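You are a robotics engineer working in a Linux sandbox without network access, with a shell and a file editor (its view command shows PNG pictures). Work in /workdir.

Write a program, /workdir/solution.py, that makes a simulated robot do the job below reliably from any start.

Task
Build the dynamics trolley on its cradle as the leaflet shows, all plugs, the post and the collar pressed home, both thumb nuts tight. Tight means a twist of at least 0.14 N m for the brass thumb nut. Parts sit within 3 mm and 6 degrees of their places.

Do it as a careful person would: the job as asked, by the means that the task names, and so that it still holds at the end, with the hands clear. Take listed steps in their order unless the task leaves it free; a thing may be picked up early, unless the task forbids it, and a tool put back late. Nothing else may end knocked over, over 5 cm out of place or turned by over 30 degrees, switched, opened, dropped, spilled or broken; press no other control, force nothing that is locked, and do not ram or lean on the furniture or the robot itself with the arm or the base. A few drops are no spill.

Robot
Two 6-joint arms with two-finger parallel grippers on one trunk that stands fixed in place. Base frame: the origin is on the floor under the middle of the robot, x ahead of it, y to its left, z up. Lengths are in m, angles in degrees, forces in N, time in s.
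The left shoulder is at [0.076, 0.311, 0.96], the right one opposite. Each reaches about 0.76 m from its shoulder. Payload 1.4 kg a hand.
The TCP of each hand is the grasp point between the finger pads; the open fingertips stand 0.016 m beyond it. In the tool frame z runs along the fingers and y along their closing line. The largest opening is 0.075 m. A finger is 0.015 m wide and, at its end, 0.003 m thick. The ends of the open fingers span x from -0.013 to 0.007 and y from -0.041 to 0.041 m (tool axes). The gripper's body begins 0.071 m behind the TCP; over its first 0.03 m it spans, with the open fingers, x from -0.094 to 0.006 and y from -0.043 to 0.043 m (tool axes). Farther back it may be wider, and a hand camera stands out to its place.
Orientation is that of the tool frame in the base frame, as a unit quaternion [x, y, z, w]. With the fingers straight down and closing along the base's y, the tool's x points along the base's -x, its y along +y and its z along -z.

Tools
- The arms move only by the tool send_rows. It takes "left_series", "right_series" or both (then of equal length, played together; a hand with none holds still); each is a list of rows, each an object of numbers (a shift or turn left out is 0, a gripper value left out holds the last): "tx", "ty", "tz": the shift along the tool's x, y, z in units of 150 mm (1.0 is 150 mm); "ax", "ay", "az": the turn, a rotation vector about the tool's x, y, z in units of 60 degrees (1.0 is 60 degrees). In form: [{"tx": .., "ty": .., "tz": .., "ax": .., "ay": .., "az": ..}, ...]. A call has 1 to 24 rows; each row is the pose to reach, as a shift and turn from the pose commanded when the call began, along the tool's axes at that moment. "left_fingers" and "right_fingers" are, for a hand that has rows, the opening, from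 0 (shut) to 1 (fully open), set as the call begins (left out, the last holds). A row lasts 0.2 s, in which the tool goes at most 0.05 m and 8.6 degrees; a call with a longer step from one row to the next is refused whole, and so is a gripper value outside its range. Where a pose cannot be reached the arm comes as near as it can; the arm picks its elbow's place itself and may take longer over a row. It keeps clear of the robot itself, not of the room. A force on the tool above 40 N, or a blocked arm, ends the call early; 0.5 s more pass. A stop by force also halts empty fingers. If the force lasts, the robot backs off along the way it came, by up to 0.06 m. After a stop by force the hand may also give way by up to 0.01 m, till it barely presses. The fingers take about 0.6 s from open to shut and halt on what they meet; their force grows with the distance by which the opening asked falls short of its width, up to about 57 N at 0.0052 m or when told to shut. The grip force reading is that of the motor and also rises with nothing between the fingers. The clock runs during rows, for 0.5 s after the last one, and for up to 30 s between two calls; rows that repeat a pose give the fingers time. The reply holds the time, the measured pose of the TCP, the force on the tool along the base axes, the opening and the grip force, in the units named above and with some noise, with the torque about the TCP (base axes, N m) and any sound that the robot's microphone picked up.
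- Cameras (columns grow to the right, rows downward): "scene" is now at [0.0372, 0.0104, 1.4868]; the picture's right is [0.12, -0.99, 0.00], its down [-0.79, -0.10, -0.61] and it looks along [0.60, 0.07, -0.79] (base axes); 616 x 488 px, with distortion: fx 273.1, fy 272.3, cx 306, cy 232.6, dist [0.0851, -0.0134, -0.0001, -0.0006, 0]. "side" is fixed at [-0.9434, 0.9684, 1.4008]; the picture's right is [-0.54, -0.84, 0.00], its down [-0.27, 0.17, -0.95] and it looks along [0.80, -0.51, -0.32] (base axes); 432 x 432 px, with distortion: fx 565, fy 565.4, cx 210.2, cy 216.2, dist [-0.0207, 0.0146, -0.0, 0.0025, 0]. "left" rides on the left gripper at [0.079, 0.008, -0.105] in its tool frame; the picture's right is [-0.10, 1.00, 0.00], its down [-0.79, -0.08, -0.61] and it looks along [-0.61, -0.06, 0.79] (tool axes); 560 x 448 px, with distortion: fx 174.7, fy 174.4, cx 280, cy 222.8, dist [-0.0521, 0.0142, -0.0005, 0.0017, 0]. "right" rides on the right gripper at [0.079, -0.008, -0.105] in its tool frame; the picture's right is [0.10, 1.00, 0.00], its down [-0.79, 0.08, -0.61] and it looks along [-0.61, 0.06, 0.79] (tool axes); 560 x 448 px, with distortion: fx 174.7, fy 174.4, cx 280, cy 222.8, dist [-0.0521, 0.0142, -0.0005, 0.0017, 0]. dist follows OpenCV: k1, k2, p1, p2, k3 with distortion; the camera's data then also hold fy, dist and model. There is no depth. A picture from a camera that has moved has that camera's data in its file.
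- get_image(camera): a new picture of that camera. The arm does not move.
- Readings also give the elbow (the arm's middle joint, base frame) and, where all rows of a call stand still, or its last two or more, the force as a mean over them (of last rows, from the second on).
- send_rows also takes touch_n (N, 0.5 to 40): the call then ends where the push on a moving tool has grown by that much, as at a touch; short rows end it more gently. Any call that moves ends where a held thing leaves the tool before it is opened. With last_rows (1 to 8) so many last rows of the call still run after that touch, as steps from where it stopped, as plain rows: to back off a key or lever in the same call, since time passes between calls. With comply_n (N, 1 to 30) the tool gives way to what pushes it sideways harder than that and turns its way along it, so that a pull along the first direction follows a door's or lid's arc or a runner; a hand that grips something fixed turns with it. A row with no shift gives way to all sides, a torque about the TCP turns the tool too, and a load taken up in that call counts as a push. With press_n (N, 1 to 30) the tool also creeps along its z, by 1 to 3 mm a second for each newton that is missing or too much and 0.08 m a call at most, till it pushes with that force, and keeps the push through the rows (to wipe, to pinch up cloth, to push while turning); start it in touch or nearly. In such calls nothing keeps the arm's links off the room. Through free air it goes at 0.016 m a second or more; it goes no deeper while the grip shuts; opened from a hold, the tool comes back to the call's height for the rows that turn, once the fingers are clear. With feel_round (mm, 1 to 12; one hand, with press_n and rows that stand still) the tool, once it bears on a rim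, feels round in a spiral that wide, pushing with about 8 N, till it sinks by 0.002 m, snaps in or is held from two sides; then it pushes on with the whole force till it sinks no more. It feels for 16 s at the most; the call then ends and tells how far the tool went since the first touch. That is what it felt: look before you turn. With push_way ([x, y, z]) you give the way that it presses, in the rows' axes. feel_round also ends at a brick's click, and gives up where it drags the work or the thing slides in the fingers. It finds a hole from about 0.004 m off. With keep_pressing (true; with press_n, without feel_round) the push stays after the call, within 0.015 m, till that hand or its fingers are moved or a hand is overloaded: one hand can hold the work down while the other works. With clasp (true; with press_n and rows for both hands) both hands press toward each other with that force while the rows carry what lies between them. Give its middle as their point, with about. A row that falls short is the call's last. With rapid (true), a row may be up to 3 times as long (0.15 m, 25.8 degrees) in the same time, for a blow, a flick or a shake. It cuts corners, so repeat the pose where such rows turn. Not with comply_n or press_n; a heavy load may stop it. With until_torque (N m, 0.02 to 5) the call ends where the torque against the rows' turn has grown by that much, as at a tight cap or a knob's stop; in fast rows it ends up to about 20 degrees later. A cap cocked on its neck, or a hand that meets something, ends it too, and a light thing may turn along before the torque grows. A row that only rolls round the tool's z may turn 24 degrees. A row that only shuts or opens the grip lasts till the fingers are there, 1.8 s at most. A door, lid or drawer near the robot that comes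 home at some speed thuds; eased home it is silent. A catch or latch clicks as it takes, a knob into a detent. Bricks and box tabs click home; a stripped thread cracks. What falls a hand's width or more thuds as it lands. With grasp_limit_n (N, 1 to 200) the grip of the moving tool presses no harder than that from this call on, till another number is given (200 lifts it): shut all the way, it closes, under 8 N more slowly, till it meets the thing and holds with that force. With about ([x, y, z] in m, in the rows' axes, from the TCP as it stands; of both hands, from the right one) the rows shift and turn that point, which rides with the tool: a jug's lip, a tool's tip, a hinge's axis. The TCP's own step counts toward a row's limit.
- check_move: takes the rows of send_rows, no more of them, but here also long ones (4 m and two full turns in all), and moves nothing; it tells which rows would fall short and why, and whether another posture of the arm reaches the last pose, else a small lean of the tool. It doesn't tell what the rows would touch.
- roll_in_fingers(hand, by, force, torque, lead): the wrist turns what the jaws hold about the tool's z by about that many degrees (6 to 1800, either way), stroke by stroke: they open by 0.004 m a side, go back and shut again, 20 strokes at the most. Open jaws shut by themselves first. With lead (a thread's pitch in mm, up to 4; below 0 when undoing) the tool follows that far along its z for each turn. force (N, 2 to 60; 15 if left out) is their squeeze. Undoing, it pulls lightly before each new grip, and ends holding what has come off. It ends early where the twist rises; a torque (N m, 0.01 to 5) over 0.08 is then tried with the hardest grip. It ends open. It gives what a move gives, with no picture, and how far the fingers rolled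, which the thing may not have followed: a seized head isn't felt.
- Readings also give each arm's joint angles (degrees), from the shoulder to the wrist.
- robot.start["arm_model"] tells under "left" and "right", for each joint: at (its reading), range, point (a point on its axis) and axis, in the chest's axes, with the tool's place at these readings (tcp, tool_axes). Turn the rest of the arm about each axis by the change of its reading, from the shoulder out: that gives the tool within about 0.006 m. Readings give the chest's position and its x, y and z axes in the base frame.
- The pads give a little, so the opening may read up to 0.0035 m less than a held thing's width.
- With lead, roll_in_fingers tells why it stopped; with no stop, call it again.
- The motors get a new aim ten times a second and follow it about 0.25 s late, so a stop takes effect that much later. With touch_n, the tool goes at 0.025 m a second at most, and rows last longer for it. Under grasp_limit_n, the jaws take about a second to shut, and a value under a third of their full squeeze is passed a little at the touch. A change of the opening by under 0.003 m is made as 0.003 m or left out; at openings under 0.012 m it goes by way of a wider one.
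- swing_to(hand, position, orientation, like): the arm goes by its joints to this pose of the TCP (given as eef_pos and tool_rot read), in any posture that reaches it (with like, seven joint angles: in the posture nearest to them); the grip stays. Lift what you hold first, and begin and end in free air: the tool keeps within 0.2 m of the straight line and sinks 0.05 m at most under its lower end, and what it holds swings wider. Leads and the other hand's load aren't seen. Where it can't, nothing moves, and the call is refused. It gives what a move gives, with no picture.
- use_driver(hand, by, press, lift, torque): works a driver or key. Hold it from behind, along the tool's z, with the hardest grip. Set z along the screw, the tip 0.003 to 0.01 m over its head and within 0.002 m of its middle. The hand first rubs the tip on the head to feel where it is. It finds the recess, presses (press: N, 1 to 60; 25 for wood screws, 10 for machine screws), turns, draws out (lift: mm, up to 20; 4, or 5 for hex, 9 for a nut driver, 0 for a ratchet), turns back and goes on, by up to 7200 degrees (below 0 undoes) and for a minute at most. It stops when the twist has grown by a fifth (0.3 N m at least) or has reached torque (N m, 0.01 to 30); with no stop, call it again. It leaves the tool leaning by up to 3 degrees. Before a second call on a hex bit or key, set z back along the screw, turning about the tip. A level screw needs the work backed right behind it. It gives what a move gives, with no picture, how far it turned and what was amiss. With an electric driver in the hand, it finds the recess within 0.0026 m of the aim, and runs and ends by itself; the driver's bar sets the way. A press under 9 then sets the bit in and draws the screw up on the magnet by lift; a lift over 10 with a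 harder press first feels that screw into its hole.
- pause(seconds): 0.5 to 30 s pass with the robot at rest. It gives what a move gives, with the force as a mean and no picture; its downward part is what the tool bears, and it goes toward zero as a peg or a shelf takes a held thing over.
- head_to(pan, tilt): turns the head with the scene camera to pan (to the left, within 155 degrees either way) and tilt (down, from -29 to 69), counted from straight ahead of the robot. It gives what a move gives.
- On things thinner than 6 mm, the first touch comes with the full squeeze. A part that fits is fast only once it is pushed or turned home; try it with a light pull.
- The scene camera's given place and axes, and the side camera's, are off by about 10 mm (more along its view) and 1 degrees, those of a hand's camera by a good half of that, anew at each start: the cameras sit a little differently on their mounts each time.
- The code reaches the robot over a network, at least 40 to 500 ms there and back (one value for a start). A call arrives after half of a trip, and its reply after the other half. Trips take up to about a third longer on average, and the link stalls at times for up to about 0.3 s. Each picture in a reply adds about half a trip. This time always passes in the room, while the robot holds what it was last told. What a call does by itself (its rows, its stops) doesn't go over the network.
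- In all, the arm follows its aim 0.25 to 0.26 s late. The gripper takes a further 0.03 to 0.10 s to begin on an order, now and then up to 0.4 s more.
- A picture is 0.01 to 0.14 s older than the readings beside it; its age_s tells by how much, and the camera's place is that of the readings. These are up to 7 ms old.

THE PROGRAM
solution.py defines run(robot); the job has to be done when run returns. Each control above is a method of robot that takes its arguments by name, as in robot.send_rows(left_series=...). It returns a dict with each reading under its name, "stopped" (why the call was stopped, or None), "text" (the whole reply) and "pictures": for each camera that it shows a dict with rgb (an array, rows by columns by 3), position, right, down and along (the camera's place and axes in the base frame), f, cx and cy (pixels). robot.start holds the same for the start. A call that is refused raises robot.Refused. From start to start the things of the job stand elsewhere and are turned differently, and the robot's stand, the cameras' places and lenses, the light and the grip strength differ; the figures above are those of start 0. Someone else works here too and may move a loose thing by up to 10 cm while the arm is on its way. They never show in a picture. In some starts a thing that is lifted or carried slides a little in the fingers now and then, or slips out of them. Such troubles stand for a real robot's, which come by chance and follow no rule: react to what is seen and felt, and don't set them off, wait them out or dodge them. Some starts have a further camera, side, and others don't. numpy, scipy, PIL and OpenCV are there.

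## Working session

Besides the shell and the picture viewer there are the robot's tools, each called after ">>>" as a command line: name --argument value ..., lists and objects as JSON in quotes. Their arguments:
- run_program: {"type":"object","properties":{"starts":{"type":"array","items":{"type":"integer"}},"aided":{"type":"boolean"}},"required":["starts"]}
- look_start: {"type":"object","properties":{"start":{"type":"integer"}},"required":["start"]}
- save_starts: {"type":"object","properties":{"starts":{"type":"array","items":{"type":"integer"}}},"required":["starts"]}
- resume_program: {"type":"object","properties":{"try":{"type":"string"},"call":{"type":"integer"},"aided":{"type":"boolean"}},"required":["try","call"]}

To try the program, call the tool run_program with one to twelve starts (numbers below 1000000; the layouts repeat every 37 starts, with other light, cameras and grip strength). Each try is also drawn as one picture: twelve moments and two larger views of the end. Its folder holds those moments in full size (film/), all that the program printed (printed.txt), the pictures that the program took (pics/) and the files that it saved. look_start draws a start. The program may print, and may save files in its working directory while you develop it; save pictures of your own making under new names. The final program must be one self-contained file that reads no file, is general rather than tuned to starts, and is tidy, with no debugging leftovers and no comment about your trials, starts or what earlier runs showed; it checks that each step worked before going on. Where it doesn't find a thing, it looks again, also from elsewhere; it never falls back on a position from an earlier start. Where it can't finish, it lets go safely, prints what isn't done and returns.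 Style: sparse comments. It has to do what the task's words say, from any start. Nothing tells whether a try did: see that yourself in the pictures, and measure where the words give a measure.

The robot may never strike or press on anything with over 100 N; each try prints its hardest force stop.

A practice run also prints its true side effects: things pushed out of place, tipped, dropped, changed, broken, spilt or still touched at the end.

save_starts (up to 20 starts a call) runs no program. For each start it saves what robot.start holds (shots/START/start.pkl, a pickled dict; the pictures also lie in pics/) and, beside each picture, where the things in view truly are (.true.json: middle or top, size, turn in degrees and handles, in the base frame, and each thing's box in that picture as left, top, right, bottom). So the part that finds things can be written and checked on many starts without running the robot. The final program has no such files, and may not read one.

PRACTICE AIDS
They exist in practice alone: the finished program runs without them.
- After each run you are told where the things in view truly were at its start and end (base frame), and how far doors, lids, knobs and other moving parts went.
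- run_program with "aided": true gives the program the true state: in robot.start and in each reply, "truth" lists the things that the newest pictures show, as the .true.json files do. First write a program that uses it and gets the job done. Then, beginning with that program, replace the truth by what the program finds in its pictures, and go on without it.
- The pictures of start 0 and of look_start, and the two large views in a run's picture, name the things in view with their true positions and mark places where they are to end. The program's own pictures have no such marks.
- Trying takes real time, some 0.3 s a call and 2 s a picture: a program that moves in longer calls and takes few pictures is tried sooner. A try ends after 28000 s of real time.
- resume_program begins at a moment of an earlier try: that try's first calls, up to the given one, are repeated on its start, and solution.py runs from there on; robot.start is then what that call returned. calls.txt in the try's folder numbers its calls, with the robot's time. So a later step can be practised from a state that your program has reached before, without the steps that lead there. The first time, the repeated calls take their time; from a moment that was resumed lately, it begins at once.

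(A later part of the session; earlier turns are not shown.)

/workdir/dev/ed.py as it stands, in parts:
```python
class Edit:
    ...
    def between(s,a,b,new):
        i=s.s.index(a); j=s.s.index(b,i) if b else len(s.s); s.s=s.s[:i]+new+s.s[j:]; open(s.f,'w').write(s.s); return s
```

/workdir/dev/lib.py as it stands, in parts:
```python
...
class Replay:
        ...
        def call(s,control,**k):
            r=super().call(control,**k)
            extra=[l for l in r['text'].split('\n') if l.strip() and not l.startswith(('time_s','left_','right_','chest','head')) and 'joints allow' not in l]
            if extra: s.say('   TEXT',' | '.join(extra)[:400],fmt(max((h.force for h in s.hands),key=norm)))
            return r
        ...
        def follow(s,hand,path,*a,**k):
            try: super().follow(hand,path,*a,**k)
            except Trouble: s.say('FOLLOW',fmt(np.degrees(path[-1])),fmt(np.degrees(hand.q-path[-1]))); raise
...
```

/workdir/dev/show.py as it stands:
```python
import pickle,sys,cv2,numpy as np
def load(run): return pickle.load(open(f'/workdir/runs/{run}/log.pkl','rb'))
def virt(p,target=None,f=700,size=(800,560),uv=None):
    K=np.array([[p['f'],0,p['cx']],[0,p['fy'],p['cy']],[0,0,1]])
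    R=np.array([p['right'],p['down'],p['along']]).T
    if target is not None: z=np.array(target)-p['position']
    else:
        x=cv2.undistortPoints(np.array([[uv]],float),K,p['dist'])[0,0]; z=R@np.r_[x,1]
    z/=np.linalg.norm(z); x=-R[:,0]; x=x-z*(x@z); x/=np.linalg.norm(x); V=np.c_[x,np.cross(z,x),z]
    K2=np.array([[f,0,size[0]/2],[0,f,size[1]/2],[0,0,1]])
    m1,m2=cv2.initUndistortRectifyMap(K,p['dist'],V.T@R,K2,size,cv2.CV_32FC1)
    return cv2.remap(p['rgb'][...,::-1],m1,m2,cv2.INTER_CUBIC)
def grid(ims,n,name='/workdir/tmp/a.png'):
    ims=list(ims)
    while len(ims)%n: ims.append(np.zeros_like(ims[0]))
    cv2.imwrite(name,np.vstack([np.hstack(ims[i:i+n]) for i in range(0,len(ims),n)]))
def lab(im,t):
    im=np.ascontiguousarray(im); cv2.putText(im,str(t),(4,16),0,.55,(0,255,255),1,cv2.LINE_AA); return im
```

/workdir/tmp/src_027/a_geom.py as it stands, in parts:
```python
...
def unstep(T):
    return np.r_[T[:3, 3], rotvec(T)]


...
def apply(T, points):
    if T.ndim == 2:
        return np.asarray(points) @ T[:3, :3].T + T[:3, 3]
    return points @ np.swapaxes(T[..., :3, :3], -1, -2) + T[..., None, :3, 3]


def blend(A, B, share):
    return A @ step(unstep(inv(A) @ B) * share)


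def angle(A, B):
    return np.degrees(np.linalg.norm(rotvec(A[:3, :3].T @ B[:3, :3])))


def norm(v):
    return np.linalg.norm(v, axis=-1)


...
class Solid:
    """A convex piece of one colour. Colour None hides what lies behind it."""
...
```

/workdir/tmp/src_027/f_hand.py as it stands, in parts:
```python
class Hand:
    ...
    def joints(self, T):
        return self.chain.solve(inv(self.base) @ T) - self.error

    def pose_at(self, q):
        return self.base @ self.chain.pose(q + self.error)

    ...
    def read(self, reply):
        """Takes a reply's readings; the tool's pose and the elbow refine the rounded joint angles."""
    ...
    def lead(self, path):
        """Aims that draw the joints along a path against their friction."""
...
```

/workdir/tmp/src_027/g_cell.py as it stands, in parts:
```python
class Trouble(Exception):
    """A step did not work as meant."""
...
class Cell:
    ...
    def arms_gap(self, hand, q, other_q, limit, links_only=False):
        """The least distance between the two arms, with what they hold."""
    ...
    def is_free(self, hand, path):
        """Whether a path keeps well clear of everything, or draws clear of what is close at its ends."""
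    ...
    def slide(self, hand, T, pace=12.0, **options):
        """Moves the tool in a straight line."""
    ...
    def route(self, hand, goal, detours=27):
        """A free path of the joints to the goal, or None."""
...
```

```bash
cd /workdir && cat dev/lib.py dev/go.py dev/ed.py dev/mock.py; cat tmp/rec.py
```

```text
import sys,os,pickle,time,glob,traceback,json
sys.path.insert(0,'/workdir/dev')
for _f in sorted(glob.glob(os.environ.get('SRC','/workdir/src')+'/*.py')): exec(compile(open(_f).read(),_f,'exec'))
np.set_printoptions(precision=2,suppress=True,linewidth=170)
from show import grid,lab
from truth import things
def overlay(pic,cam,bodies,wanted,scale=3,box=None,flip=True):
    im=cv2.resize(np.clip(pic.rgb[...,::-1],0,255).astype(np.uint8),None,fx=scale,fy=scale,interpolation=cv2.INTER_CUBIC)
    o=Outline(pic,cam,[(b.shape,b.pose) for b in bodies],[bodies.index(b) for b in wanted],3)
    if len(o.uv):
        for (u,v),m in zip((o.uv+.5)*scale-.5,o.match()): cv2.circle(im,(int(u*16),int(v*16)),13,(0,255,0) if m>.3 else (255,0,255),-1,cv2.LINE_AA,4)
    if box: im=im[box[1]*scale:box[3]*scale,box[0]*scale:box[2]*scale]
    return cv2.rotate(im,cv2.ROTATE_180) if flip else im
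class Rec:
    """Records all calls."""
    def __init__(s,robot,n=0): s.robot=robot; s.start=robot.start; s.Refused=robot.Refused; s.log=[]; s.n=n; s.t=0; s.truth=s.last_truth=None
    def __getattr__(s,name):
        if name.startswith('__'): raise AttributeError(name)
        def f(**k):
            r=getattr(s.robot,name)(**k); s.n+=1; s.log.append((s.n,name,k,r)); s.t=r.get('time_s',s.t)
            if 'truth' in r: s.last_truth=r['truth']
            if 'truth' in r and name=='get_image': s.truth=r['truth']
            return r
        return f
    def save(s): pickle.dump((s.start,s.log),open('log.pkl','wb'))
class Replay:
    Refused=RuntimeError
    def __init__(s,run): s.start,s.log=pickle.load(open(glob.glob(f'/workdir/runs/{run}/log.pkl')[0],'rb')); s.i=0; s.n=0; s.t=0; s.truth=s.last_truth=None
    def __getattr__(s,name):
        if name.startswith('__'): raise AttributeError(name)
        def f(**k):
            n,nm,kk,r=s.log[s.i]; assert nm==name,(n,nm,name); s.i+=1; s.n=n; s.t=r.get('time_s',s.t)
            if 'truth' in r: s.last_truth=r['truth']
            if 'truth' in r and name=='get_image': s.truth=r['truth']
            return r
        return f
def dump(c,name):
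    r=c.robot; c.robot=None
    try:
        class P(pickle.Pickler):
            def persistent_id(s,o):
                for k,v in c.kinds.items():
                    if o is v: return ('kind',k)
                    if o is v.shape: return ('shape',k)
                if o is c.kinds: return ('kinds',0)
        for h in c.hands: h.picture._tones={}
        P(open(name,'wb')).dump(c)
    finally: c.robot=r
def load(name,robot=None):
    kinds=make_kinds()
    class U(pickle.Unpickler):
        def persistent_load(s,p): return kinds if p[0]=='kinds' else kinds[p[1]] if p[0]=='kind' else kinds[p[1]].shape
    c=U(open(name,'rb')).load(); c.robot=robot; return c
def fmt(v,n=1): return '['+' '.join(f'{x:.{n}f}' for x in np.ravel(v))+']'
def six(d): return fmt(d[:3])+fmt(np.degrees(d[3:]))
NAMES={'wheel set':'wheel set','ballast block':'ballast','trolley deck':'deck','brass mass':'brass mass','red mass':'red mass','timing card':'card','axle keeper':'keeper','brass thumb nut':'nut','mass post':'post','grip collar':'collar','card clip':'clip','red buffer':'buffer','tow hitch':'tow eye'}
def talkative(base):
    class Dev(base):
        def say(s,*a): print(f'#{s.robot.n} {s.robot.t:.0f}s',*a,flush=True)
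        def call(s,control,**k):
            r=super().call(control,**k)
            extra=[l for l in r['text'].split('\n') if l.strip() and not l.startswith(('time_s','left_','right_','chest','head')) and 'joints allow' not in l]
            if extra: s.say('   TEXT',' | '.join(extra)[:400],fmt(max((h.force for h in s.hands),key=norm)))
            return r
        def look(s,hand,*wanted):
            sc=super().look(hand,*wanted); s.compare()
            if wanted:
                p=s.current if s.current in wanted else None; first=wanted[0]
                if p or not (s.current and s.holder(s.current)): s.say(f'  look {hand.name[0]}',first.name,f'{sc.get(first,9):.2f}',*([p.name,f'{sc.get(p,9):.2f}'] if p else []))
                s.picture(hand,p or s.current or first,wanted)
            return sc
        def true(s,part,ref=None):
            ts=[t for t in s.robot.last_truth or [] if NAMES.get(t['name'])==part.name]
            if not ts: return 'T?'
            t=min(ts,key=lambda t:norm(np.array(t['centre'])*1000-part.middle))
            return 'T'+fmt(np.array(t['centre'])*1000-(part.middle if ref is None else ref))+f"/{t['tilt']}"
        def state(s,part):
            o=s.offset(part); h=s.holder(part)
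            return fmt(o[0])+f'{o[1]:.0f} '+s.true(part,apply(part.carrier.pose@part.place,part.shape.centre))+(' F'+fmt(h.force,0) if h else '')
        def locate(s,part,eyes,*a):
            before=part.local.copy(); t=time.time(); r=super().locate(part,eyes,*a)
            s.say('  locate',''.join(e.name[0] for e in eyes),f'{r:.2f}','moved',six(unstep(inv(before)@part.local)),s.true(part),f'{time.time()-t:.0f}s' if time.time()-t>4 else '')
            for e in eyes: s.picture(e,part,list(dict.fromkeys(s.family(s.cradle)+[part])),e.pn)
            return r
        def take_picture(s,hand):
            r=super().take_picture(hand)
            if hand: hand.pn=s.robot.n
            return r
        def sink(s,part,h):
            if h<part.travel: s.say('  ready',s.state(part))
            super().sink(part,h); s.say('  sunk',s.state(part))
        def has_entered(s,part):
            n=s.robot.n; r=super().has_entered(part)
            if s.robot.n>n: s.say('  pushed',r,s.state(part))
            return r
        def feel_along(s,part,*a):
            n=s.robot.n; r=super().feel_along(part,*a); s.say('  felt',r,s.robot.n-n,s.state(part)); return r
        def enter(s,part,eyes,*a):
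            r=super().enter(part,eyes,*a); s.say('ENTER',part.name,a,r,'lean',round(np.degrees(np.arccos(np.clip(-eyes[0].pose[2,2],-1,1)))),len(eyes)); return r
        def push(s,hand,force,point):
            super().push(hand,force,point)
            if norm(force)>8: s.say('  press',fmt(force,0),s.state(s.current),fmt(hand.force,0))
        def push_home(s,part,eyes):
            r=super().push_home(part,eyes); s.say('HOME',part.name,r,part.snapped,s.state(part)); return r
        def review(s,part,eyes):
            r=super().review(part,eyes); s.say('REVIEW',part.name,f'{r:.2f}',s.state(part)); return r
        def poke(s,part,*a):
            s.say('POKE',part.name); return super().poke(part,*a)
        def follow(s,hand,path,*a,**k):
            try: super().follow(hand,path,*a,**k)
            except Trouble: s.say('FOLLOW',fmt(np.degrees(path[-1])),fmt(np.degrees(hand.q-path[-1]))); raise
        def persist(s,what,action):
            def act(attempt):
                try: return action(attempt)
                except Exception as e:
                    s.say('TROUBLE',type(e).__name__,e,'<'.join(f.name+str(f.lineno) for f in traceback.extract_tb(e.__traceback__)[::-1] if 'lib.py' not in f.filename)); raise
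            return super().persist(what,act)
        def compare(s):
            told=s.__dict__.setdefault('_told',{})
            for t in s.robot.truth or []:
                ps=[p for p in s.parts if p.name==NAMES.get(t['name'])]
                if ps and all(p.found for p in ps) and s.robot.n>14:
                    d=min((np.array(t['centre'])*1000-apply(p.pose,p.shape.centre) for p in ps),key=norm)
                    if norm(d)>9 and norm(told.get(t['name'],0)-d)>6: s.say('  TRUTH',t['name'],fmt(d,0),t['centre'],t['yaw'],t['tilt']); told[t['name']]=d
        def settle(s,hand,*a,**k):
            n=s.robot.n; r=super().settle(hand,*a,**k)
            if r>1: s.say(f'  settle {r:.2f} in',s.robot.n-n)
            return r
        def picture(s,hand,p,wanted,n=None):
            n=n or s.robot.n
            os.makedirs('ov',exist_ok=True)
            uv=hand.picture.project(apply(inv(hand.camera.pose),apply(p.pose,p.shape.centre)))
            u,v=np.clip(uv,(90,70),hand.picture.size-(90,70)).astype(int)
            try: cv2.imwrite(f'ov/{n:04d}.jpg',lab(overlay(hand.picture,hand.camera.pose,s.bodies(),list(wanted),3,(u-90,v-70,u+90,v+70)),f'{n} {hand.name[0]} {p.name}'))
            except Exception as e: print(e)
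        def twists(s,*a):
            out=[]
            try:
                for t in super().twists(*a): out.append(t); yield t
            finally: s.say('  twists',fmt(out,2),a[1].turned,f'{a[0].opening:.1f}')
        def strokes(s,*a):
            h,g=super().strokes(*a); s.say('STROKES',h.name,len(g),round(np.degrees(np.arccos(np.clip(-g[0,2,2],-1,1))))); return h,g
        def close_on(s,part,grip,*a):
            try: super().close_on(part,grip,*a)
            finally: s.say('  closed',f'{grip.hand.opening:.1f}/{grip.width:.1f}',six(unstep(inv(part.pose@grip.pose)@grip.hand.pose)))
        def plan(s,part,*a):
            t=time.time(); r=super().plan(part,*a); s.focus=part
            lean=lambda T:round(np.degrees(np.arccos(np.clip(-T[2,2],-1,1))))
            s.say('PLAN',part.name,f'{r[0]:.1f}',[(g.hand.name[0],round(float(g.width)),lean(part.pose@g.pose)) for g in r[1] or []],f'{time.time()-t:.0f}s'); return r
        def inspect(s,part,spot):
            r=super().inspect(part,spot); s.say('inspect',part.name,fmt(spot),r,six(unstep(part.pose))); return r
    Dev.__qualname__=Dev.__name__='Dev'; globals()['Dev']=Dev
    return Dev
def sheet(run,ns,cols=3):
    d=glob.glob(f'/workdir/runs/{run}*')[0]
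    fs=[f for f in sorted(glob.glob(d+'/ov/*.jpg')) if int(f[-8:-4]) in ns]
    grid([cv2.imread(f) for f in fs],cols)
import contextlib
TOP=globals().get('Builder') or Turner
def refresh(c):
    c.cradle.shape=cradle_shape(); c.chassis.shape=chassis_shape()
@contextlib.contextmanager
def quiet():
    with open('log.txt','w') as f, contextlib.redirect_stdout(f): yield
    print(''.join(open('log.txt').readlines()[-1:])[:200])
def zoom(run,ns,cols=3,crop=(120,90,420,330),s=1):
    d=glob.glob(f'/workdir/runs/{run}*')[0]; ims=[]
    for n in ns:
        im=cv2.imread(f'{d}/ov/{n:04d}.jpg')[crop[1]:crop[3],crop[0]:crop[2]]; ims.append(lab(cv2.resize(im,None,fx=s,fy=s,interpolation=cv2.INTER_AREA if s<1 else cv2.INTER_CUBIC),n))
    grid(ims,cols)
"""python3 dev/go.py FIRST LAST [RUN CALL]: writes a dev solution.py"""
import sys,glob
a,b=sys.argv[1:3]
if len(sys.argv)>3:
    d=glob.glob(f'/workdir/runs/{sys.argv[3]}*')[0]
    init=f"r=Rec(robot,{sys.argv[4]}); c=load('{d}/s{sys.argv[4]}.pkl',r); refresh(c)"; first='pass'
else: init='r=Rec(robot); c=Dev(r)'; first="c.persist('survey',lambda a:c.survey()); c.say('surveyed'); dump(c,f's{r.n}.pkl')"
open('/workdir/solution.py','w').write(f'''import sys; sys.path.insert(0,'/workdir/dev')
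from lib import *
Dev=talkative(TOP)
def run(robot):
    {init}
    with quiet():
        try:
            {first}
            for k in range({a},{b}):
                c.mount(*STEPS[k]); c.say('DONE',k,STEPS[k][0]); dump(c,f's{{r.n}}.pkl')
            c.park()
        except Exception: traceback.print_exc(file=sys.stdout); dump(c,f'x{{r.n}}.pkl')
    r.save()
''')
class Edit:
    def __init__(s,f): s.f='/workdir/'+(f if '/' in f else [x for x in ('src/'+y for y in __import__('os').listdir('/workdir/src')) if x.startswith('src/'+f+'_')][0]); s.s=open(s.f).read()
    def __call__(s,a,b):
        assert a in s.s,a
        s.s=s.s.replace(a,b); open(s.f,'w').write(s.s); return s
    def between(s,a,b,new):
        i=s.s.index(a); j=s.s.index(b,i) if b else len(s.s); s.s=s.s[:i]+new+s.s[j:]; open(s.f,'w').write(s.s); return s
import sys; sys.path.insert(0,'/workdir/tmp')
from pl import *
def mock(c,verbose=False):
    W={}
    def follow(hand,path,**k):
        hand.q=hand.aim=path[-1]; c.rows=getattr(c,'rows',0)+len(path)
        if k.get('opening') is not None: hand.opening=k['opening']
    def send(hand,aims,opening=None,**k):
        if opening is not None: hand.opening=opening or W[hand]
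    co,w=c.close_on,c.watch
    def close_on(p,g,*a): W[g.hand]=g.width; co(p,g,*a)
    def watch(hand,part,*a):
        t=time.time(); r=w(hand,part,*a); s=[part.pose[:3,3]-h.camera.pose[:3,3] for h in [hand]+r]
        c.seen=(f'{norm(s[1]):.0f}mm{np.degrees(np.arccos(unit(s[0])@unit(s[1]))):.0f}d' if r else 'NOEYE')+(f'({time.time()-t:.0f}s)' if time.time()-t>4 else ''); return r
    c.follow,c.send,c.close_on,c.watch=follow,send,close_on,watch
    c.look=lambda h,*w:{b:1 for b in w}; c.swing=lambda *a:None; c.settle=lambda *a,**k:0; c.push=lambda *a,**k:None; c.study=lambda *a:None; c.review=lambda *a:1; c.has_entered=lambda p:True
    return c
"""SRC=.. rec.py RUN...: replays runs and saves study episodes."""
import sys; sys.path.insert(0,'/workdir/dev')
from lib import *
import lib
def go(run):
    Dev=talkative(TOP); lib.Dev=Dev
    r=Replay(run); c=Dev(r); E={'key':None}
    Dev.picture=lambda *a,**k:None; Dev.say=lambda *a:None
    st,pr=TOP.study,TOP.press
    def flush():
        if E['key']: pickle.dump(E['rec'],open(f"/workdir/tmp/ep/{run}_{E['n']:04d}.rec",'wb'))
        E['key']=None
    def study(s,eyes,part,*others):
        key=(id(part),part.parent.name,bool(others))
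        if key!=E['key']:
            flush(); E.update(key=key,n=r.n,rec=[]); dump(s,f'/workdir/tmp/ep/{run}_{r.n:04d}.pkl')
        i=r.i
        try: st(s,eyes,part,*others)
        finally:
            E['rec'].append(dict(n=r.n,eyes=[e.name for e in eyes],seat=bool(others),replies=[x[3] for x in r.log[i:r.i]],openings=[h.opening for h in s.hands],q=[h.q for h in s.hands],part=part.pose,carrier=part.carrier.pose,place=part.place))
    def press(s,*a): flush(); return pr(s,*a)
    Dev.study,Dev.press=study,press
    cl=Dev.close_on
    def close_on(s,*a): flush(); return cl(s,*a)
    Dev.close_on=close_on
    t=time.time()
    try:
        with contextlib.redirect_stdout(open(os.devnull,'w')):
            c.persist('survey',lambda a:c.survey())
            for k in range(17): c.mount(*STEPS[k])
    except (Exception,AssertionError) as e: print(run,'ended',r.n,len(r.log),type(e).__name__,e)
    flush(); print(run,round(time.time()-t),flush=True)
for run in sys.argv[1:]: go(run)
```

```bash
cd /workdir && grep -l feel_round runs/*/calls.txt | head; ls runs | tr '\n' ' '; echo; cat tmp/ent.py; python3 tmp/ent.py 027 2>&1 | tail -60
```

```text
004_start2 005_start0 006_start7 007_start7 008_start5 009_start5 010_start0 011_start1 011_start2 012_start2 013_start0 013_start6 014_start7 015_start7 016_start2 016_start7 017_start7 018_start7 019_start7 020_start7 021_start7 022_start11 022_start14 022_start2 023_start0 023_start19 023_start2 023_start23 023_start33 023_start7 024_start0 024_start19 024_start2 024_start23 024_start33 024_start7 025_start0 025_start1 025_start23 025_start26 025_start4 025_start7 026_start7 027_start0 027_start1 027_start14 027_start16 027_start2 027_start21 027_start23 027_start26 027_start30 027_start33 027_start6 027_start9 
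import sys,re,glob,collections
S=collections.defaultdict(list)
for f in sorted(sum((glob.glob(f'/workdir/runs/{r}_*/log.txt') for r in sys.argv[1:]),[])):
    cur=''; last=None
    for l in open(f):
        if ' ready ' in l: cur=''; 
        if ' pushed True' in l: cur+='P'
        if ' felt True' in l: cur+='F'
        if ' felt False' in l: cur+='f'
        m=re.search(r'ENTER (.*?) \(.*\) (True|False) lean (\d+)',l)
        if m:
            name=m[1]; key=f.split('/')[3].split('start')[1]
            if last!=name: S[name].append(key+':'); last=name
            S[name][-1]+=(cur or 'S') if m[2]=='True' else '-'
        if 'HOME' in l and ' False False' in l: S[last][-1]+='!'
        if 'POKE' in l: S[last][-1]+='k'
        if 'DONE' in l: last=None
for k,v in S.items(): print(k,' '.join(v))
wheel set 0:S 0:S 1:--F 1:S 16:S!-P 16:P!F!S 2:S 2:S 21:F 21:F!S 23:S 23:F 26:-F 26:-P 30:F 30:-F!f!F!S!S 33:-F 33:S 6:S 6:S 9:S 9:F
ballast 0:F 1:-F 16:-----F 2:-P 21:f 23:f!F 26:F 30:-F 33:---F 6:F 9:f
keeper 0:fk 0:F 1:-fPk 1:P 16:F!-Sk 16:F! 2:fP 2:S 21:S 21:S 23:P 23:-F 26:--f 26:P 30:S 30:-fPk 33:-Fk 33:f 6:-f 6:f 9:-S 9:f
tow eye 0:--------f 1:-fP 2:fk 21:P 23:------------P 26:-S 33:-fP 6:S 9:-S!S
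buffer 0:-P 1:fP 2:P 21:------------P 23:fP 26:fP 33:P 6:---fP 9:-F
deck 0:S 1:P 2:S 21:P 23:P 33:P 6:-F 9:--f
nut 0:S 0:F 1:S 2:-S 21:P 21:S 33:P 33:S 6:F 9:-F 9:S
post 0:--Pk 21:--F 33:PSS 9:-----S!--
brass mass 0:P 0:S
red mass 0:P
clip 0:-fP
collar 0:S
card 0:S
```

```bash
cd /workdir && cat tmp/o1.txt tmp/o2.txt | tail; for s in 0 9 23; do grep -E 'ready|sunk|pushed|felt|ENTER|HOME' runs/027_start$s/log.txt | cut -c1-120 | head -60; echo; done | head -150
```

```text
027_start0 163
numpy/linalg/_linalg.py:2431: RuntimeWarning: invalid value encountered in det
  r = _umath_linalg.det(a, signature=signature)
027_start21 ended 1620 1620 Trouble fitting the post failed
027_start21 160
027_start33 ended 1069 1190 AssertionError (1070, 'send_rows', 'swing_to')
027_start33 107
#41 84s   ready [0.3 -0.9 12.9]0 T[-2.8 -0.1 11.6]/12 F[-1 1 -1]
#42 86s   sunk [-2.0 0.2 3.0]1 T[-4.8 0.9 2.6]/11 F[-5 3 0]
#42 86s ENTER wheel set (0, 2.5) True lean 19 2
#45 89s HOME wheel set True False [0.2 0.9 0.9]0 T[-3.8 -0.1 -0.4]/10 F[4 -3 2]
#77 156s   ready [1.4 -0.6 12.9]1 T[-1.0 -0.0 13.4]/2 F[-0 -0 -1]
#78 157s   sunk [-1.4 -0.4 4.4]0 T[-3.0 -0.0 6.4]/2 F[-6 2 0]
#78 157s ENTER wheel set (0, 2.5) True lean 2 2
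#81 161s HOME wheel set True False [-0.9 0.9 1.2]0 T[-3.0 -0.0 2.4]/2 F[-3 1 -1]
#114 227s   ready [0.7 1.2 16.0]4 T[-1.5 -1.4 15.9]/4 F[-0 0 -4]
#115 228s   sunk [-2.0 2.4 6.9]5 T[-3.5 0.6 6.9]/5 F[-4 1 1]
#117 231s   pushed False [-1.6 2.3 7.6]5 T[-3.5 0.6 6.9]/5 F[-2 2 -3]
#122 237s   felt True 5 [0.7 0.6 2.2]5 T[-1.5 -1.4 1.9]/5 F[-6 2 -1]
#122 237s ENTER ballast (0, 2.5) True lean 19 2
#125 241s HOME ballast True False [0.7 -0.6 0.8]1 T[-2.5 -1.4 -0.1]/0 F[1 0 -2]
#185 342s   ready [1.6 0.6 15.4]1 T[-2.3 -1.5 14.7]/2 F[-0 -1 -2]
#186 344s   sunk [-0.1 0.5 8.6]1 T[-3.3 -2.5 8.7]/2 F[-4 -2 2]
#188 346s   pushed False [-0.9 0.8 6.6]1 T[-4.3 -1.5 5.7]/2 F[-5 -1 -2]
#196 356s   felt False 8 [-2.2 4.1 5.9]1 T[-3.3 -1.5 6.7]/3 F[-3 -6 5]
#196 356s ENTER keeper (0, 2.5) True lean 42 2
#207 369s HOME keeper True False [-0.0 -0.6 0.8]3 T[-4.2 -1.5 1.7]/3 F[0 -1 -0]
#263 471s   ready [1.8 -0.2 15.4]1 T[-0.9 -3.1 15.6]/2 F[2 -0 -0]
#264 472s   sunk [-0.5 0.6 7.9]0 T[-2.9 -2.1 8.6]/1 F[-2 0 3]
#266 475s   pushed False [-0.6 -0.5 6.6]1 T[-2.9 -2.1 6.6]/1 F[-2 -0 0]
#273 483s   felt True 7 [0.8 1.4 5.3]3 T[-1.9 -2.1 6.6]/2 F[-9 0 6]
#273 483s ENTER keeper (0, 2.5) True lean 49 2
#277 490s HOME keeper True True [0.5 0.8 0.4]2 T[-1.9 -2.1 0.6]/2 F[-4 0 1]
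#320 564s   ready [1.4 0.2 15.4]1 T? F[-2 -1 -0]
#321 566s   sunk [-0.7 -0.7 9.2]0 T? F[-0 1 2]
#323 568s   pushed False [-0.4 -0.1 7.4]1 T? F[1 0 1]
#331 578s   felt False 8 [-2.4 -2.1 7.2]3 T? F[1 3 3]
#333 581s   pushed False [-1.4 0.0 7.3]4 T? F[3 2 1]
#333 581s ENTER tow eye (0, 2.5) False lean 41 2
#335 583s   sunk [2.7 1.4 20.3]4 T? F[3 1 -2]
#346 595s   ready [5.7 0.5 15.3]1 T? F[3 1 -1]
#347 596s   sunk [4.0 -0.3 10.0]1 T? F[-3 -1 2]
#349 599s   pushed False [3.8 1.0 10.5]1 T? F[-2 -1 1]
#357 608s   felt False 8 [-0.7 -1.7 9.5]4 T? F[-4 1 2]
#359 611s   pushed False [-0.3 -0.3 7.7]4 T? F[-2 1 0]
#359 611s ENTER tow eye (2.5, 5.5) False lean 40 2
#361 614s   sunk [3.8 0.6 20.8]3 T? F[3 -1 -1]
#371 624s   ready [4.0 0.7 16.8]1 T? F[3 1 0]
#372 625s   sunk [1.3 -0.3 9.3]1 T? F[-2 -1 3]
#374 628s   pushed False [1.7 1.2 9.7]1 T? F[0 0 1]
#382 637s   felt False 8 [-0.5 -1.8 9.3]5 T? F[0 2 2]
#384 640s   pushed False [0.1 -0.4 8.9]5 T? F[2 1 0]
#384 640s ENTER tow eye (1.5, 3.5) False lean 42 2
#386 642s   sunk [7.1 1.0 26.6]5 T? F[5 2 -1]
#397 654s   ready [5.9 1.0 15.6]1 T? F[2 1 -1]
#398 655s   sunk [4.1 0.6 9.1]0 T? F[1 1 1]
#400 658s   pushed False [4.0 1.2 9.8]1 T? F[1 0 1]
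#408 667s   felt False 8 [-0.9 -1.6 8.7]4 T? F[1 2 3]
#410 670s   pushed False [-0.2 0.8 8.6]4 T? F[4 0 0]
#410 670s ENTER tow eye (3.5, 7.5) False lean 41 2
#412 673s   sunk [4.6 1.6 23.2]4 T? F[2 0 -2]
#427 691s   ready [1.9 0.4 14.9]1 T? F[-0 0 -0]
#428 693s   sunk [-0.1 -0.5 9.1]0 T? F[-1 0 3]
#430 696s   pushed False [0.3 1.4 7.3]0 T? F[0 -0 0]
#438 705s   felt False 8 [-1.7 -1.7 6.9]4 T? F[-4 1 3]
#440 708s   pushed False [-0.1 0.0 7.4]4 T? F[2 2 0]
#440 708s ENTER tow eye (0, 2.5) False lean 41 2

#41 91s   ready [-0.4 0.1 10.5]0 T[-3.2 -1.6 11.3]/42 F[-0 0 -1]
#42 92s   sunk [-2.9 0.7 0.1]1 T[-5.2 -0.6 1.3]/41 F[2 -0 1]
#42 92s ENTER wheel set (0, 2.5) True lean 49 2
#45 96s HOME wheel set True False [-0.4 -0.3 0.8]0 T[-4.2 -1.6 0.3]/42 F[4 -1 0]
#79 170s   ready [0.8 -0.1 13.1]0 T[-2.2 -2.4 13.7]/17 F[4 -0 0]
#80 171s   sunk [-2.5 0.8 6.0]0 T[-5.2 -2.4 7.7]/17 F[-1 1 3]
#82 174s   pushed False [-1.7 2.5 6.8]0 T[-5.2 -2.4 7.7]/17 F[-4 0 -0]
#85 178s   felt True 3 [0.2 4.5 0.4]1 T[-3.2 -1.4 1.7]/17 F[-7 0 0]
#85 178s ENTER wheel set (0, 2.5) True lean 20 2
#88 182s HOME wheel set True False [0.5 1.0 -0.3]0 T[-2.2 -1.4 0.7]/16 F[-3 1 0]
#117 238s   ready [-0.3 1.1 15.9]5 T[-2.4 -1.5 15.1]/6 F[-3 1 -4]
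#118 240s   sunk [-2.5 2.5 7.5]6 T[-4.4 -0.5 8.1]/7 F[-7 6 -0]
#120 243s   pushed False [-0.7 1.2 10.8]6 T[-3.4 -0.5 10.1]/7 F[-5 3 -3]
#128 253s   felt False 8 [-1.7 -4.3 3.9]6 T[-3.4 -3.5 4.1]/7 F[-9 7 1]
#128 253s ENTER ballast (0, 2.5) True lean 34 2
#133 258s HOME ballast True False [0.8 0.1 2.4]5 T[-3.6 -2.5 2.1]/1 F[-6 3 -4]
#170 340s   ready [4.2 0.5 19.2]1 T[-2.9 -2.6 19.2]/2 F[-6 -0 -1]
#171 342s   sunk [1.9 0.5 9.6]0 T[-4.9 -2.6 10.2]/1 F[-2 -1 3]
#173 345s   pushed False [1.3 0.7 11.1]1 T[-5.9 -3.6 11.2]/2 F[-6 0 0]
#181 355s   felt False 8 [1.0 3.0 8.0]3 T[-5.9 -2.6 9.2]/4 F[-2 -3 5]
#183 359s   pushed False [1.6 0.6 7.1]3 T[-5.9 -3.6 6.2]/4 F[-2 -0 1]
#183 359s ENTER keeper (0, 2.5) False lean 55 2
#185 361s   sunk [1.9 0.2 9.7]3 T[-5.9 -3.6 6.2]/4 F[-0 0 -4]
#196 376s   ready [0.2 -0.6 8.2]1 T[-6.7 -3.6 9.1]/1 F[4 1 -5]
#197 377s   sunk [-0.3 -0.2 3.5]1 T[-6.7 -3.6 7.1]/1 F[-1 -0 1]
#197 377s ENTER keeper (2.5, 5.5) True lean 52 2
#201 384s HOME keeper True True [0.7 -2.3 -1.6]1 T[-6.7 -3.6 1.1]/2 F[3 2 1]
#260 501s   ready [3.0 0.1 18.7]2 T[0.1 -2.4 18.2]/2 F[-4 -0 0]
#261 502s   sunk [0.1 -0.5 8.1]2 T[-1.9 -2.4 8.2]/3 F[2 1 3]
#263 506s   pushed False [0.7 0.4 6.8]3 T[-1.9 -2.4 6.2]/4 F[4 0 0]
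#271 516s   felt False 8 [0.8 -1.2 5.6]6 T[-0.9 -2.4 6.2]/7 F[-8 4 4]
#271 516s ENTER keeper (0, 2.5) True lean 54 2
#275 522s HOME keeper True True [1.6 0.2 2.6]1 T[-0.9 -3.4 1.2]/2 F[-5 1 -2]
#377 722s   ready [1.1 1.0 15.2]1 T? F[1 -1 0]
#378 724s   sunk [-0.6 0.5 7.9]1 T? F[-1 -1 3]
#380 727s   pushed False [-1.0 1.7 9.5]1 T? F[-1 -2 -1]
#388 737s   felt False 8 [0.8 5.6 7.8]1 T? F[-5 -5 3]
#390 741s   pushed False [1.2 5.8 9.6]2 T? F[-2 -3 0]
#390 741s ENTER tow eye (0, 2.5) False lean 71 2
#392 744s   sunk [2.6 5.6 13.8]2 T? F[1 0 -3]
#400 754s   ready [-0.4 -0.4 17.7]1 T? F[-1 -1 1]
#401 756s   sunk [-2.7 -1.5 6.3]0 T? F[-5 -5 3]
#401 756s ENTER tow eye (2.5, 5.5) True lean 72 2
#408 765s HOME tow eye False False [0.9 -1.3 8.9]4 T? F[-1 -1 1]
#410 770s   sunk [0.6 -2.3 11.7]4 T? F[2 1 -5]
#421 785s   ready [-0.2 -0.1 15.8]1 T? F[0 -0 -0]
#422 786s   sunk [-2.1 -1.8 6.0]2 T? F[-1 -1 3]
#422 786s ENTER tow eye (1.5, 3.5) True lean 69 2
#427 796s HOME tow eye True True [-3.3 -1.4 -0.6]2 T? F[-2 -2 0]
#453 849s   ready [2.3 0.6 16.4]1 T[3.3 1.3 17.0]/2 F[3 2 -1]
#454 850s   sunk [0.5 -0.2 7.5]0 T[1.3 0.3 11.0]/2 F[-8 -3 2]
#456 853s   pushed False [0.1 2.0 8.9]0 T[1.3 0.3 11.0]/1 F[-3 -1 1]
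#464 864s   felt False 8 [2.4 2.8 7.8]1 T[3.3 1.3 11.0]/1 F[-7 -3 2]
#466 866s   pushed False [3.3 0.1 9.2]1 T[3.3 1.3 11.0]/1 F[0 -0 1]
#466 866s ENTER buffer (0, 2.5) False lean 22 2
#468 869s   sunk [5.7 0.5 17.6]2 T[5.3 2.3 17.0]/2 F[2 1 -2]
#476 879s   ready [-0.5 -0.1 16.4]1 T[0.1 1.3 17.1]/2 F[3 1 -1]
#477 881s   sunk [-2.5 -1.3 6.6]0 T[-1.9 0.3 10.1]/1 F[-4 -1 2]
#479 884s   pushed False [-2.1 -1.4 7.6]0 T[-1.9 0.3 10.1]/1 F[-3 -1 -2]
#486 893s   felt True 7 [0.6 -3.2 5.4]1 T[0.1 0.3 9.1]/1 F[-10 -2 3]

#41 74s   ready [2.2 -2.4 14.0]0 T[-0.0 -2.8 13.1]/2 F[2 -3 0]
#42 76s   sunk [-1.2 0.7 4.1]1 T[-3.0 -0.8 4.1]/3 F[-1 1 1]
#42 76s ENTER wheel set (0, 2.5) True lean 1 2
#45 79s HOME wheel set True False [0.7 -0.0 1.0]0 T[-1.0 -0.8 0.1]/3 F[-1 1 -0]
#70 127s   ready [2.9 -1.1 14.0]1 T[1.9 -2.9 13.6]/4 F[-4 3 0]
#71 130s   sunk [1.5 -0.2 5.7]0 T[-0.1 -1.9 5.6]/5 F[-3 1 3]
#73 132s   pushed False [1.7 -0.5 6.3]1 T[-0.1 -1.9 5.6]/5 F[1 -0 0]
#80 139s   felt True 7 [-0.2 2.0 1.8]0 T[-2.1 -0.9 2.6]/6 F[1 -1 2]
#80 139s ENTER wheel set (0, 2.5) True lean 4 2
#83 142s HOME wheel set True False [-0.7 -0.3 -0.2]0 T[-2.1 -1.9 -0.4]/5 F[2 -0 0]
#112 192s   ready [-0.7 1.3 15.2]7 T[-1.1 0.2 15.3]/7 F[1 -1 -3]
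#113 193s   sunk [-4.2 2.4 7.0]8 T[-4.1 1.2 8.3]/8 F[-3 3 0]
#115 195s   pushed False [-3.5 2.4 7.8]8 T[-4.1 1.2 8.3]/8 F[-0 0 -3]
#123 204s   felt False 8 [-1.1 -2.8 3.9]8 T[-1.1 -1.8 4.3]/7 F[-2 3 1]
#123 204s ENTER ballast (0, 2.5) True lean 6 2
#128 207s HOME ballast False False [0.5 0.1 5.1]1 T[-2.1 -1.7 7.3]/1 F[-1 0 -3]
#130 212s   sunk [7.2 -2.4 21.3]3 T[2.9 -4.7 23.3]/2 F[2 -2 -5]
#139 221s   ready [1.0 0.2 17.5]5 T[-0.1 -1.6 17.3]/4 F[-2 1 -3]
#140 222s   sunk [-2.4 2.4 7.2]6 T[-3.1 0.4 8.3]/6 F[-3 3 -1]
#142 224s   pushed False [-1.8 3.4 8.0]6 T[-3.1 0.4 8.3]/6 F[-0 0 -2]
#150 232s   felt True 8 [-0.1 -2.3 2.7]6 T[-1.1 -2.6 3.3]/6 F[-5 4 -0]
#150 232s ENTER ballast (2.5, 5.5) True lean 7 2
#153 236s HOME ballast True False [2.6 0.6 1.5]1 T[-1.1 -1.6 1.3]/3 F[-2 -0 -3]
#184 293s   ready [1.3 -1.1 14.6]0 T[-0.6 -2.2 14.1]/1 F[2 -1 -1]
#185 294s   sunk [-0.8 -0.1 8.6]0 T[-1.6 -1.2 9.1]/0 F[-0 1 4]
#187 296s   pushed True [-0.3 -1.1 6.0]0 T[-1.6 -1.2 6.1]/1 F[5 -5 4]
#187 296s ENTER keeper (0, 2.5) True lean 0 2
#191 301s HOME keeper True True [-0.4 -1.1 0.7]0 T[-1.6 -1.2 1.1]/0 F[1 -1 -1]
```

```bash
cd /workdir && cat > tmp/e1.py <<'EOF'
from ed import Edit
Edit('a')("from scipy.spatial import ConvexHull\n","from scipy.optimize import least_squares\nfrom scipy.spatial import ConvexHull\n")
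Edit('d').between("    def room(self, q, ease=0):",None,'''    def bounds(self, ease=0):
        """The joints' ranges without the awkward postures; ease lets a posture be so much more awkward."""
        low = np.array([-100, -60, 30, -90, 15, -180]) - ease * np.array([1, 1, 0.6, 1, 1, 1])
        high = np.array([100, 110, 160, 90, 165, 180]) + ease
        return np.maximum(self.limits[:, 0], np.radians(low)), np.minimum(self.limits[:, 1], np.radians(high))

    def room(self, q, ease=0):
        """Degrees left to the nearest bound."""
        low, high = self.bounds(ease)
        return np.nan_to_num(np.degrees(np.minimum(q - low, high - q).min(-1)), nan=-99.0)
''')
Edit('f').between("    def room(self, T, ease=0):","    def read(",'''    def room(self, T, ease=0):
        return self.chain.room(self.joints(T), ease)

    def nearest(self, T):
        """Joint angles for a pose, or for the nearest one within reach."""
        if self.room(T, EASE) >= 1.5:
            return self.joints(T)

        def miss(q):
            return unstep(inv(T) @ self.pose_at(q)) * np.repeat([1, 120], 3)

        low, high = self.chain.bounds(EASE)
        return least_squares(miss, np.clip(self.q, low + 0.03, high - 0.03), bounds=(low + 0.026, high - 0.026)).x

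''')
Edit('f')("class Hand:\n","EASE = 12\n\n\nclass Hand:\n")
g=Edit('g')
g("EASE = 12\n","")
g.between("    def is_free(","    def call(",'''    def is_free(self, hand, path, margin):
        """Whether a path keeps a margin to everything, or draws clear of what is closer at its ends."""
        other = self.other(hand).q
        tips = np.array([apply(hand.pose_at(q), [(0, 0, 30), (90, 0, -110), (-90, 0, -80)]) for q in path])
        run = np.r_[0, np.cumsum(norm(np.diff(tips, axis=0)).max(1) + 1e-6)]

        def keeps(gap, limit, spacing):
            along = np.linspace(0, run[-1], int(run[-1] / spacing) + 2)
            gaps = gap(np.array([np.interp(along, run, joint) for joint in path.T]).T, limit)
            ends = np.minimum(gaps[0] + 0.25 * np.maximum(along - 25, 0), gaps[-1] + 0.25 * np.maximum(along[::-1] - 25, 0))
            return (gaps >= np.minimum(ends, limit) - 1.5).all()

        return (hand.chain.room(path, EASE).min() > min(hand.chain.room(path[0], EASE), 0) - 0.5
                and all(keeps(functools.partial(self.clearance, hand), margin, spacing) for spacing in (40, 9))
                and keeps(lambda qs, limit: np.array([self.arms_gap(hand, q, other, limit) for q in qs]), margin + 10, 22))

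''')
g('''        rows, last = [], hand.aim
        for aim in aims:
''','''        rows, last = [], hand.aim
        low, high = hand.chain.bounds(21)
        for aim in np.clip(aims, low + 0.005, high - 0.005):
''')
g('''        before = hand.q
        aims = hand.lead(path)
''','''        before, last = hand.q, path[-2] if len(path) > 1 else hand.q
        if np.abs(path[-1] - last).max() > np.radians(2):
            path = path[:-1] + [last + (path[-1] - last) * share for share in (0.5, 0.75, 0.9, 1)]
        aims = hand.lead(path)
''')
g("> 14 or angle(goal, hand.pose) > 4)","> 20 or angle(goal, hand.pose) > 5)")
g("np.radians(42))","np.radians(48))")
g.between("    def slide(","    def route(",'''    def slide(self, hand, T, pace=12.0, **options):
        """Moves the tool in a straight line, as far as the arm allows."""
        start = hand.pose
        count = int(max(norm(T[:3, 3] - start[:3, 3]), 3 * angle(start, T)) / pace) + 1
        self.follow(hand, [hand.nearest(blend(start, T, (k + 1) / count)) for k in range(count)], **options)

''')
g("def route(self, hand, goal, detours=27):","def route(self, hand, goal, detours=27, margin=22):")
g("if self.is_free(hand, np.array(path)):","if self.is_free(hand, np.array(path), margin):")
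g.between("        goal = hand.joints(goal) if goal.ndim == 2","        other = self.other(hand)\n        path = self.route",'''        if goal.ndim == 2:
            pose, goal = goal, hand.nearest(goal)
            if norm((hand.pose_at(goal) - pose)[:3, 3]) > 15:
                raise Trouble(f'the {hand.name} arm cannot reach')
''')
g('''            path = self.route(hand, goal)
        if path is None:
''','''            path = self.route(hand, goal)
        path = path or self.route(hand, goal, margin=9)
        if path is None:
''')
g("away = self.route(other, other.home)","away = self.route(other, other.home) or self.route(other, other.home, margin=9)")
g('''            self.jog(hand, min(options, key=lambda option: option[0])[1])
''','''            self.jog(hand, min(options, key=lambda option: option[0])[1])
''')
g('''                if any(use):
''','''                if any(use) and hand.chain.room(hand.q + change, EASE) > min(hand.chain.room(hand.q, EASE), 1) - 0.1:
''')
g('''            self.jog(hand, min(options, key''','''            if not options:
                return size
            self.jog(hand, min(options, key''')
Edit('k')("self.follow(hand, self.arc(hand, nut, grips, 0)[-2::-1])","self.follow(hand, self.arc(hand, nut, grips, 0)[-2::-1], free=False)")
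Edit('k')("        return list(hand.joints(at(z=-0.5) @ nut.carrier.pose @ np.array(places) @ grips))","        return [hand.nearest(T) for T in at(z=-0.5) @ nut.carrier.pose @ np.array(places) @ grips]")
Edit('b')("box((x + 165, x + 330), (y - 270, y + 270), (TABLE, TABLE + 260), (215, 208, 195), drawn=False),",
 "Solid([(x + d, y + s * 270, TABLE + z) for d, z in ((165, 0), (330, 0), (230, 260), (330, 260)) for s in BOTH],\n                    (215, 208, 195), drawn=False),")
EOF
PYTHONPATH=dev python3 tmp/e1.py && cat tmp/pl.py tmp/all.py tmp/cdm.py; cat tmp/o1.txt tmp/o2.txt | grep -v -i warn
```

```text
import sys; sys.path.insert(0,'/workdir/dev')
from lib import *
LAY=pickle.load(open('/workdir/tmp/layouts.pkl','rb'))
st=pickle.load(open('/workdir/shots/0/start.pkl','rb'))
KINDS=make_kinds()
def world(s,flip=0,cls=None):
    class R: start=st
    c=(cls or Planner)(R()); L=LAY[s]
    C=L['C'].copy()
    if s in (8,12,13,14,15,21,25,34,36): C[:2,3]=min(3,round(((L['L'][0,3]+L['R'][0,3])/2+45-438)/50))*50+438, round((L['R'][1,3]+312)/50)*50
    for b,T in zip([c.cradle]+c.boards,(C,L['L'],L['R'])): b.local=at(z=-TABLE)@T
    for p in c.parts: p.kind=KINDS[p.name]
    c.table.shape,c.room.shape=room_shapes(*c.cradle.pose[:2,3])
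    ks=[p for p in c.parts if p.name=='keeper']
    for k in L['keepers']:
        if k['centre'][2]<.755:
            p=ks.pop(); p.parent=c.table; p.local=at(k['centre'][0]*1000,k['centre'][1]*1000,8.6)@turn(EZ,k['yaw']+180*flip)@turn(EX,90)@at(z=-2)
    for h in c.hands: h.q=h.home
    return c
def desc(c,part,seat,chain):
    if chain is None: return 'NONE'
    lean=lambda T:round(np.degrees(np.arccos(np.clip(-T[2,2],-1,1))))
    g=chain[-1]; S=Stand(c,g.hand,part,seat,g.pose[None],np.array([g.width]),part.travel+10,1); T=S.best(0)[1]
    return f"{lean(part.pose@chain[0].pose)}"+''.join(f"{g.hand.name[0].upper()}{'xyz'[np.abs(g.pose[:3,1]).argmax()] if not part.kind.round else ''}" for g in chain)+f"{lean(T)}"
def assign(c,k):
    name,carrier,place,travel=STEPS[k]
    part=[p for p in c.parts if p.name==name and not p.seated][0]
    part.carrier,part.place,part.travel=[b for b in c.things if b.name==carrier][0],place,travel
    return part
def seat_it(p): p.parent,p.local,p.seated=p.carrier,p.place,True
if __name__=='__main__':
  only=list(map(int,sys.argv[2].split(','))) if sys.argv[2]!='all' else range(17)
  for s in map(int,sys.argv[3:]):
    c=world(s,int(sys.argv[1])); out=[]; t=time.time()
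    for k in range(17):
        part=assign(c,k)
        if k in only:
            t1=time.time(); cost,chain=c.plan(part); out.append(f"{part.name[:4]}{'_' if part.parent is c.table else ''}:{desc(c,part,part.carrier.pose@part.place,chain)}/{cost:.0f}"+(f'({time.time()-t1:.0f}s)' if time.time()-t1>8 else ''))
        seat_it(part)
    print(s,c.cradle.pose[:2,3].round(-1).astype(int),' '.join(out),round(time.time()-t),flush=True)
import sys; sys.path.insert(0,'/workdir/dev')
from mock import *
for s in map(int,sys.argv[2:]):
    c=mock(world(s,int(sys.argv[1]),Builder)); out=[]; t=time.time(); pl=c.plan
    def plan(part,*a):
        r=pl(part,*a); c.d=desc(c,part,part.carrier.pose@part.place,r[1]); return r
    c.plan=plan
    for k in range(17):
        c.seen=''; p=assign(c,k); name=p.name; p.turned=0
        try:
            c.current=p; e=c.bring(p,0)
            if p.kind.pressed: p.local=at(z=3)@p.place; c.poke(p,0)
            seat_it(p); [c.travel(x,x.home) for x in e[1:]]; out.append(f'{name[:4]}:{c.d} {c.seen}')
            if name=='nut':
                h,g=c.strokes(p,p.carrier.pose@c.nut_place(p,np.inf)); out[-1]+=f' {h.name[0]}{len(g)}@{np.degrees(np.arccos(-g[0,2,2])):.0f}'
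                c.approach(p,Grip(h,g[0],25)); c.slide(h,p.pose@g[0]); c.follow(h,c.arc(h,p,g,15)); c.let_go(h); p.local=c.nut_place(p,np.inf)
        except Trouble as e:
            out.append(f'{name[:4]}:{c.d} !!{e}@'+'<'.join(f.name+str(f.lineno) for f in traceback.extract_tb(e.__traceback__)[2:4]))
            seat_it(p)
            for h in c.hands: h.held=None; h.q=h.home
    print(s,c.cradle.pose[:2,3].round(-1).astype(int),' | '.join(out),round(time.time()-t),flush=True)
import sys; sys.path.insert(0,'/workdir/dev')
from mock import *
for s in map(int,sys.argv[1:]):
    c=mock(world(s,0,Builder)); t=time.time(); pl=c.plan; c.ds=[]
    for k in range(16): seat_it(assign(c,k))
    p=assign(c,16); c.current=p
    def plan(part,*a):
        r=pl(part,*a); c.ds.append(desc(c,part,part.carrier.pose@part.place,r[1])); return r
    c.plan=plan
    gr=c.grasp
    def grasp(part,g,*a): c.ds.append(f'grasp w{g.width:.1f} pitch{np.degrees(np.arcsin(abs(g.pose[2,1]))):.0f}'); gr(part,g,*a)
    c.grasp=grasp
    sh=c.shut
    def shut(h,part,w,sq): h.opening=w; h.width=w
    c.shut=shut
    try:
        c.lean(p); c.ds.append(f'lean{np.degrees(rotvec(p.place)[0]):.1f}'); c.bring(p,0); res='ok '+c.seen
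    except Trouble as e: res=f'!!{e}@'+'<'.join(f.name+str(f.lineno) for f in traceback.extract_tb(e.__traceback__)[1:5])
    print(s,c.cradle.pose[:2,3].round(-1).astype(int),c.ds,res,round(time.time()-t),flush=True)
027_start0 163
027_start9 ended 1341 1341 Trouble fitting the post failed
027_start9 134
027_start23 ended 822 822 Trouble fitting the nut failed
027_start23 108
  r = _umath_linalg.det(a, signature=signature)
027_start21 ended 1620 1620 Trouble fitting the post failed
027_start21 160
027_start33 ended 1069 1190 AssertionError (1070, 'send_rows', 'swing_to')
027_start33 107
027_start6 ended 749 749 Trouble fitting the nut failed
027_start6 88
```

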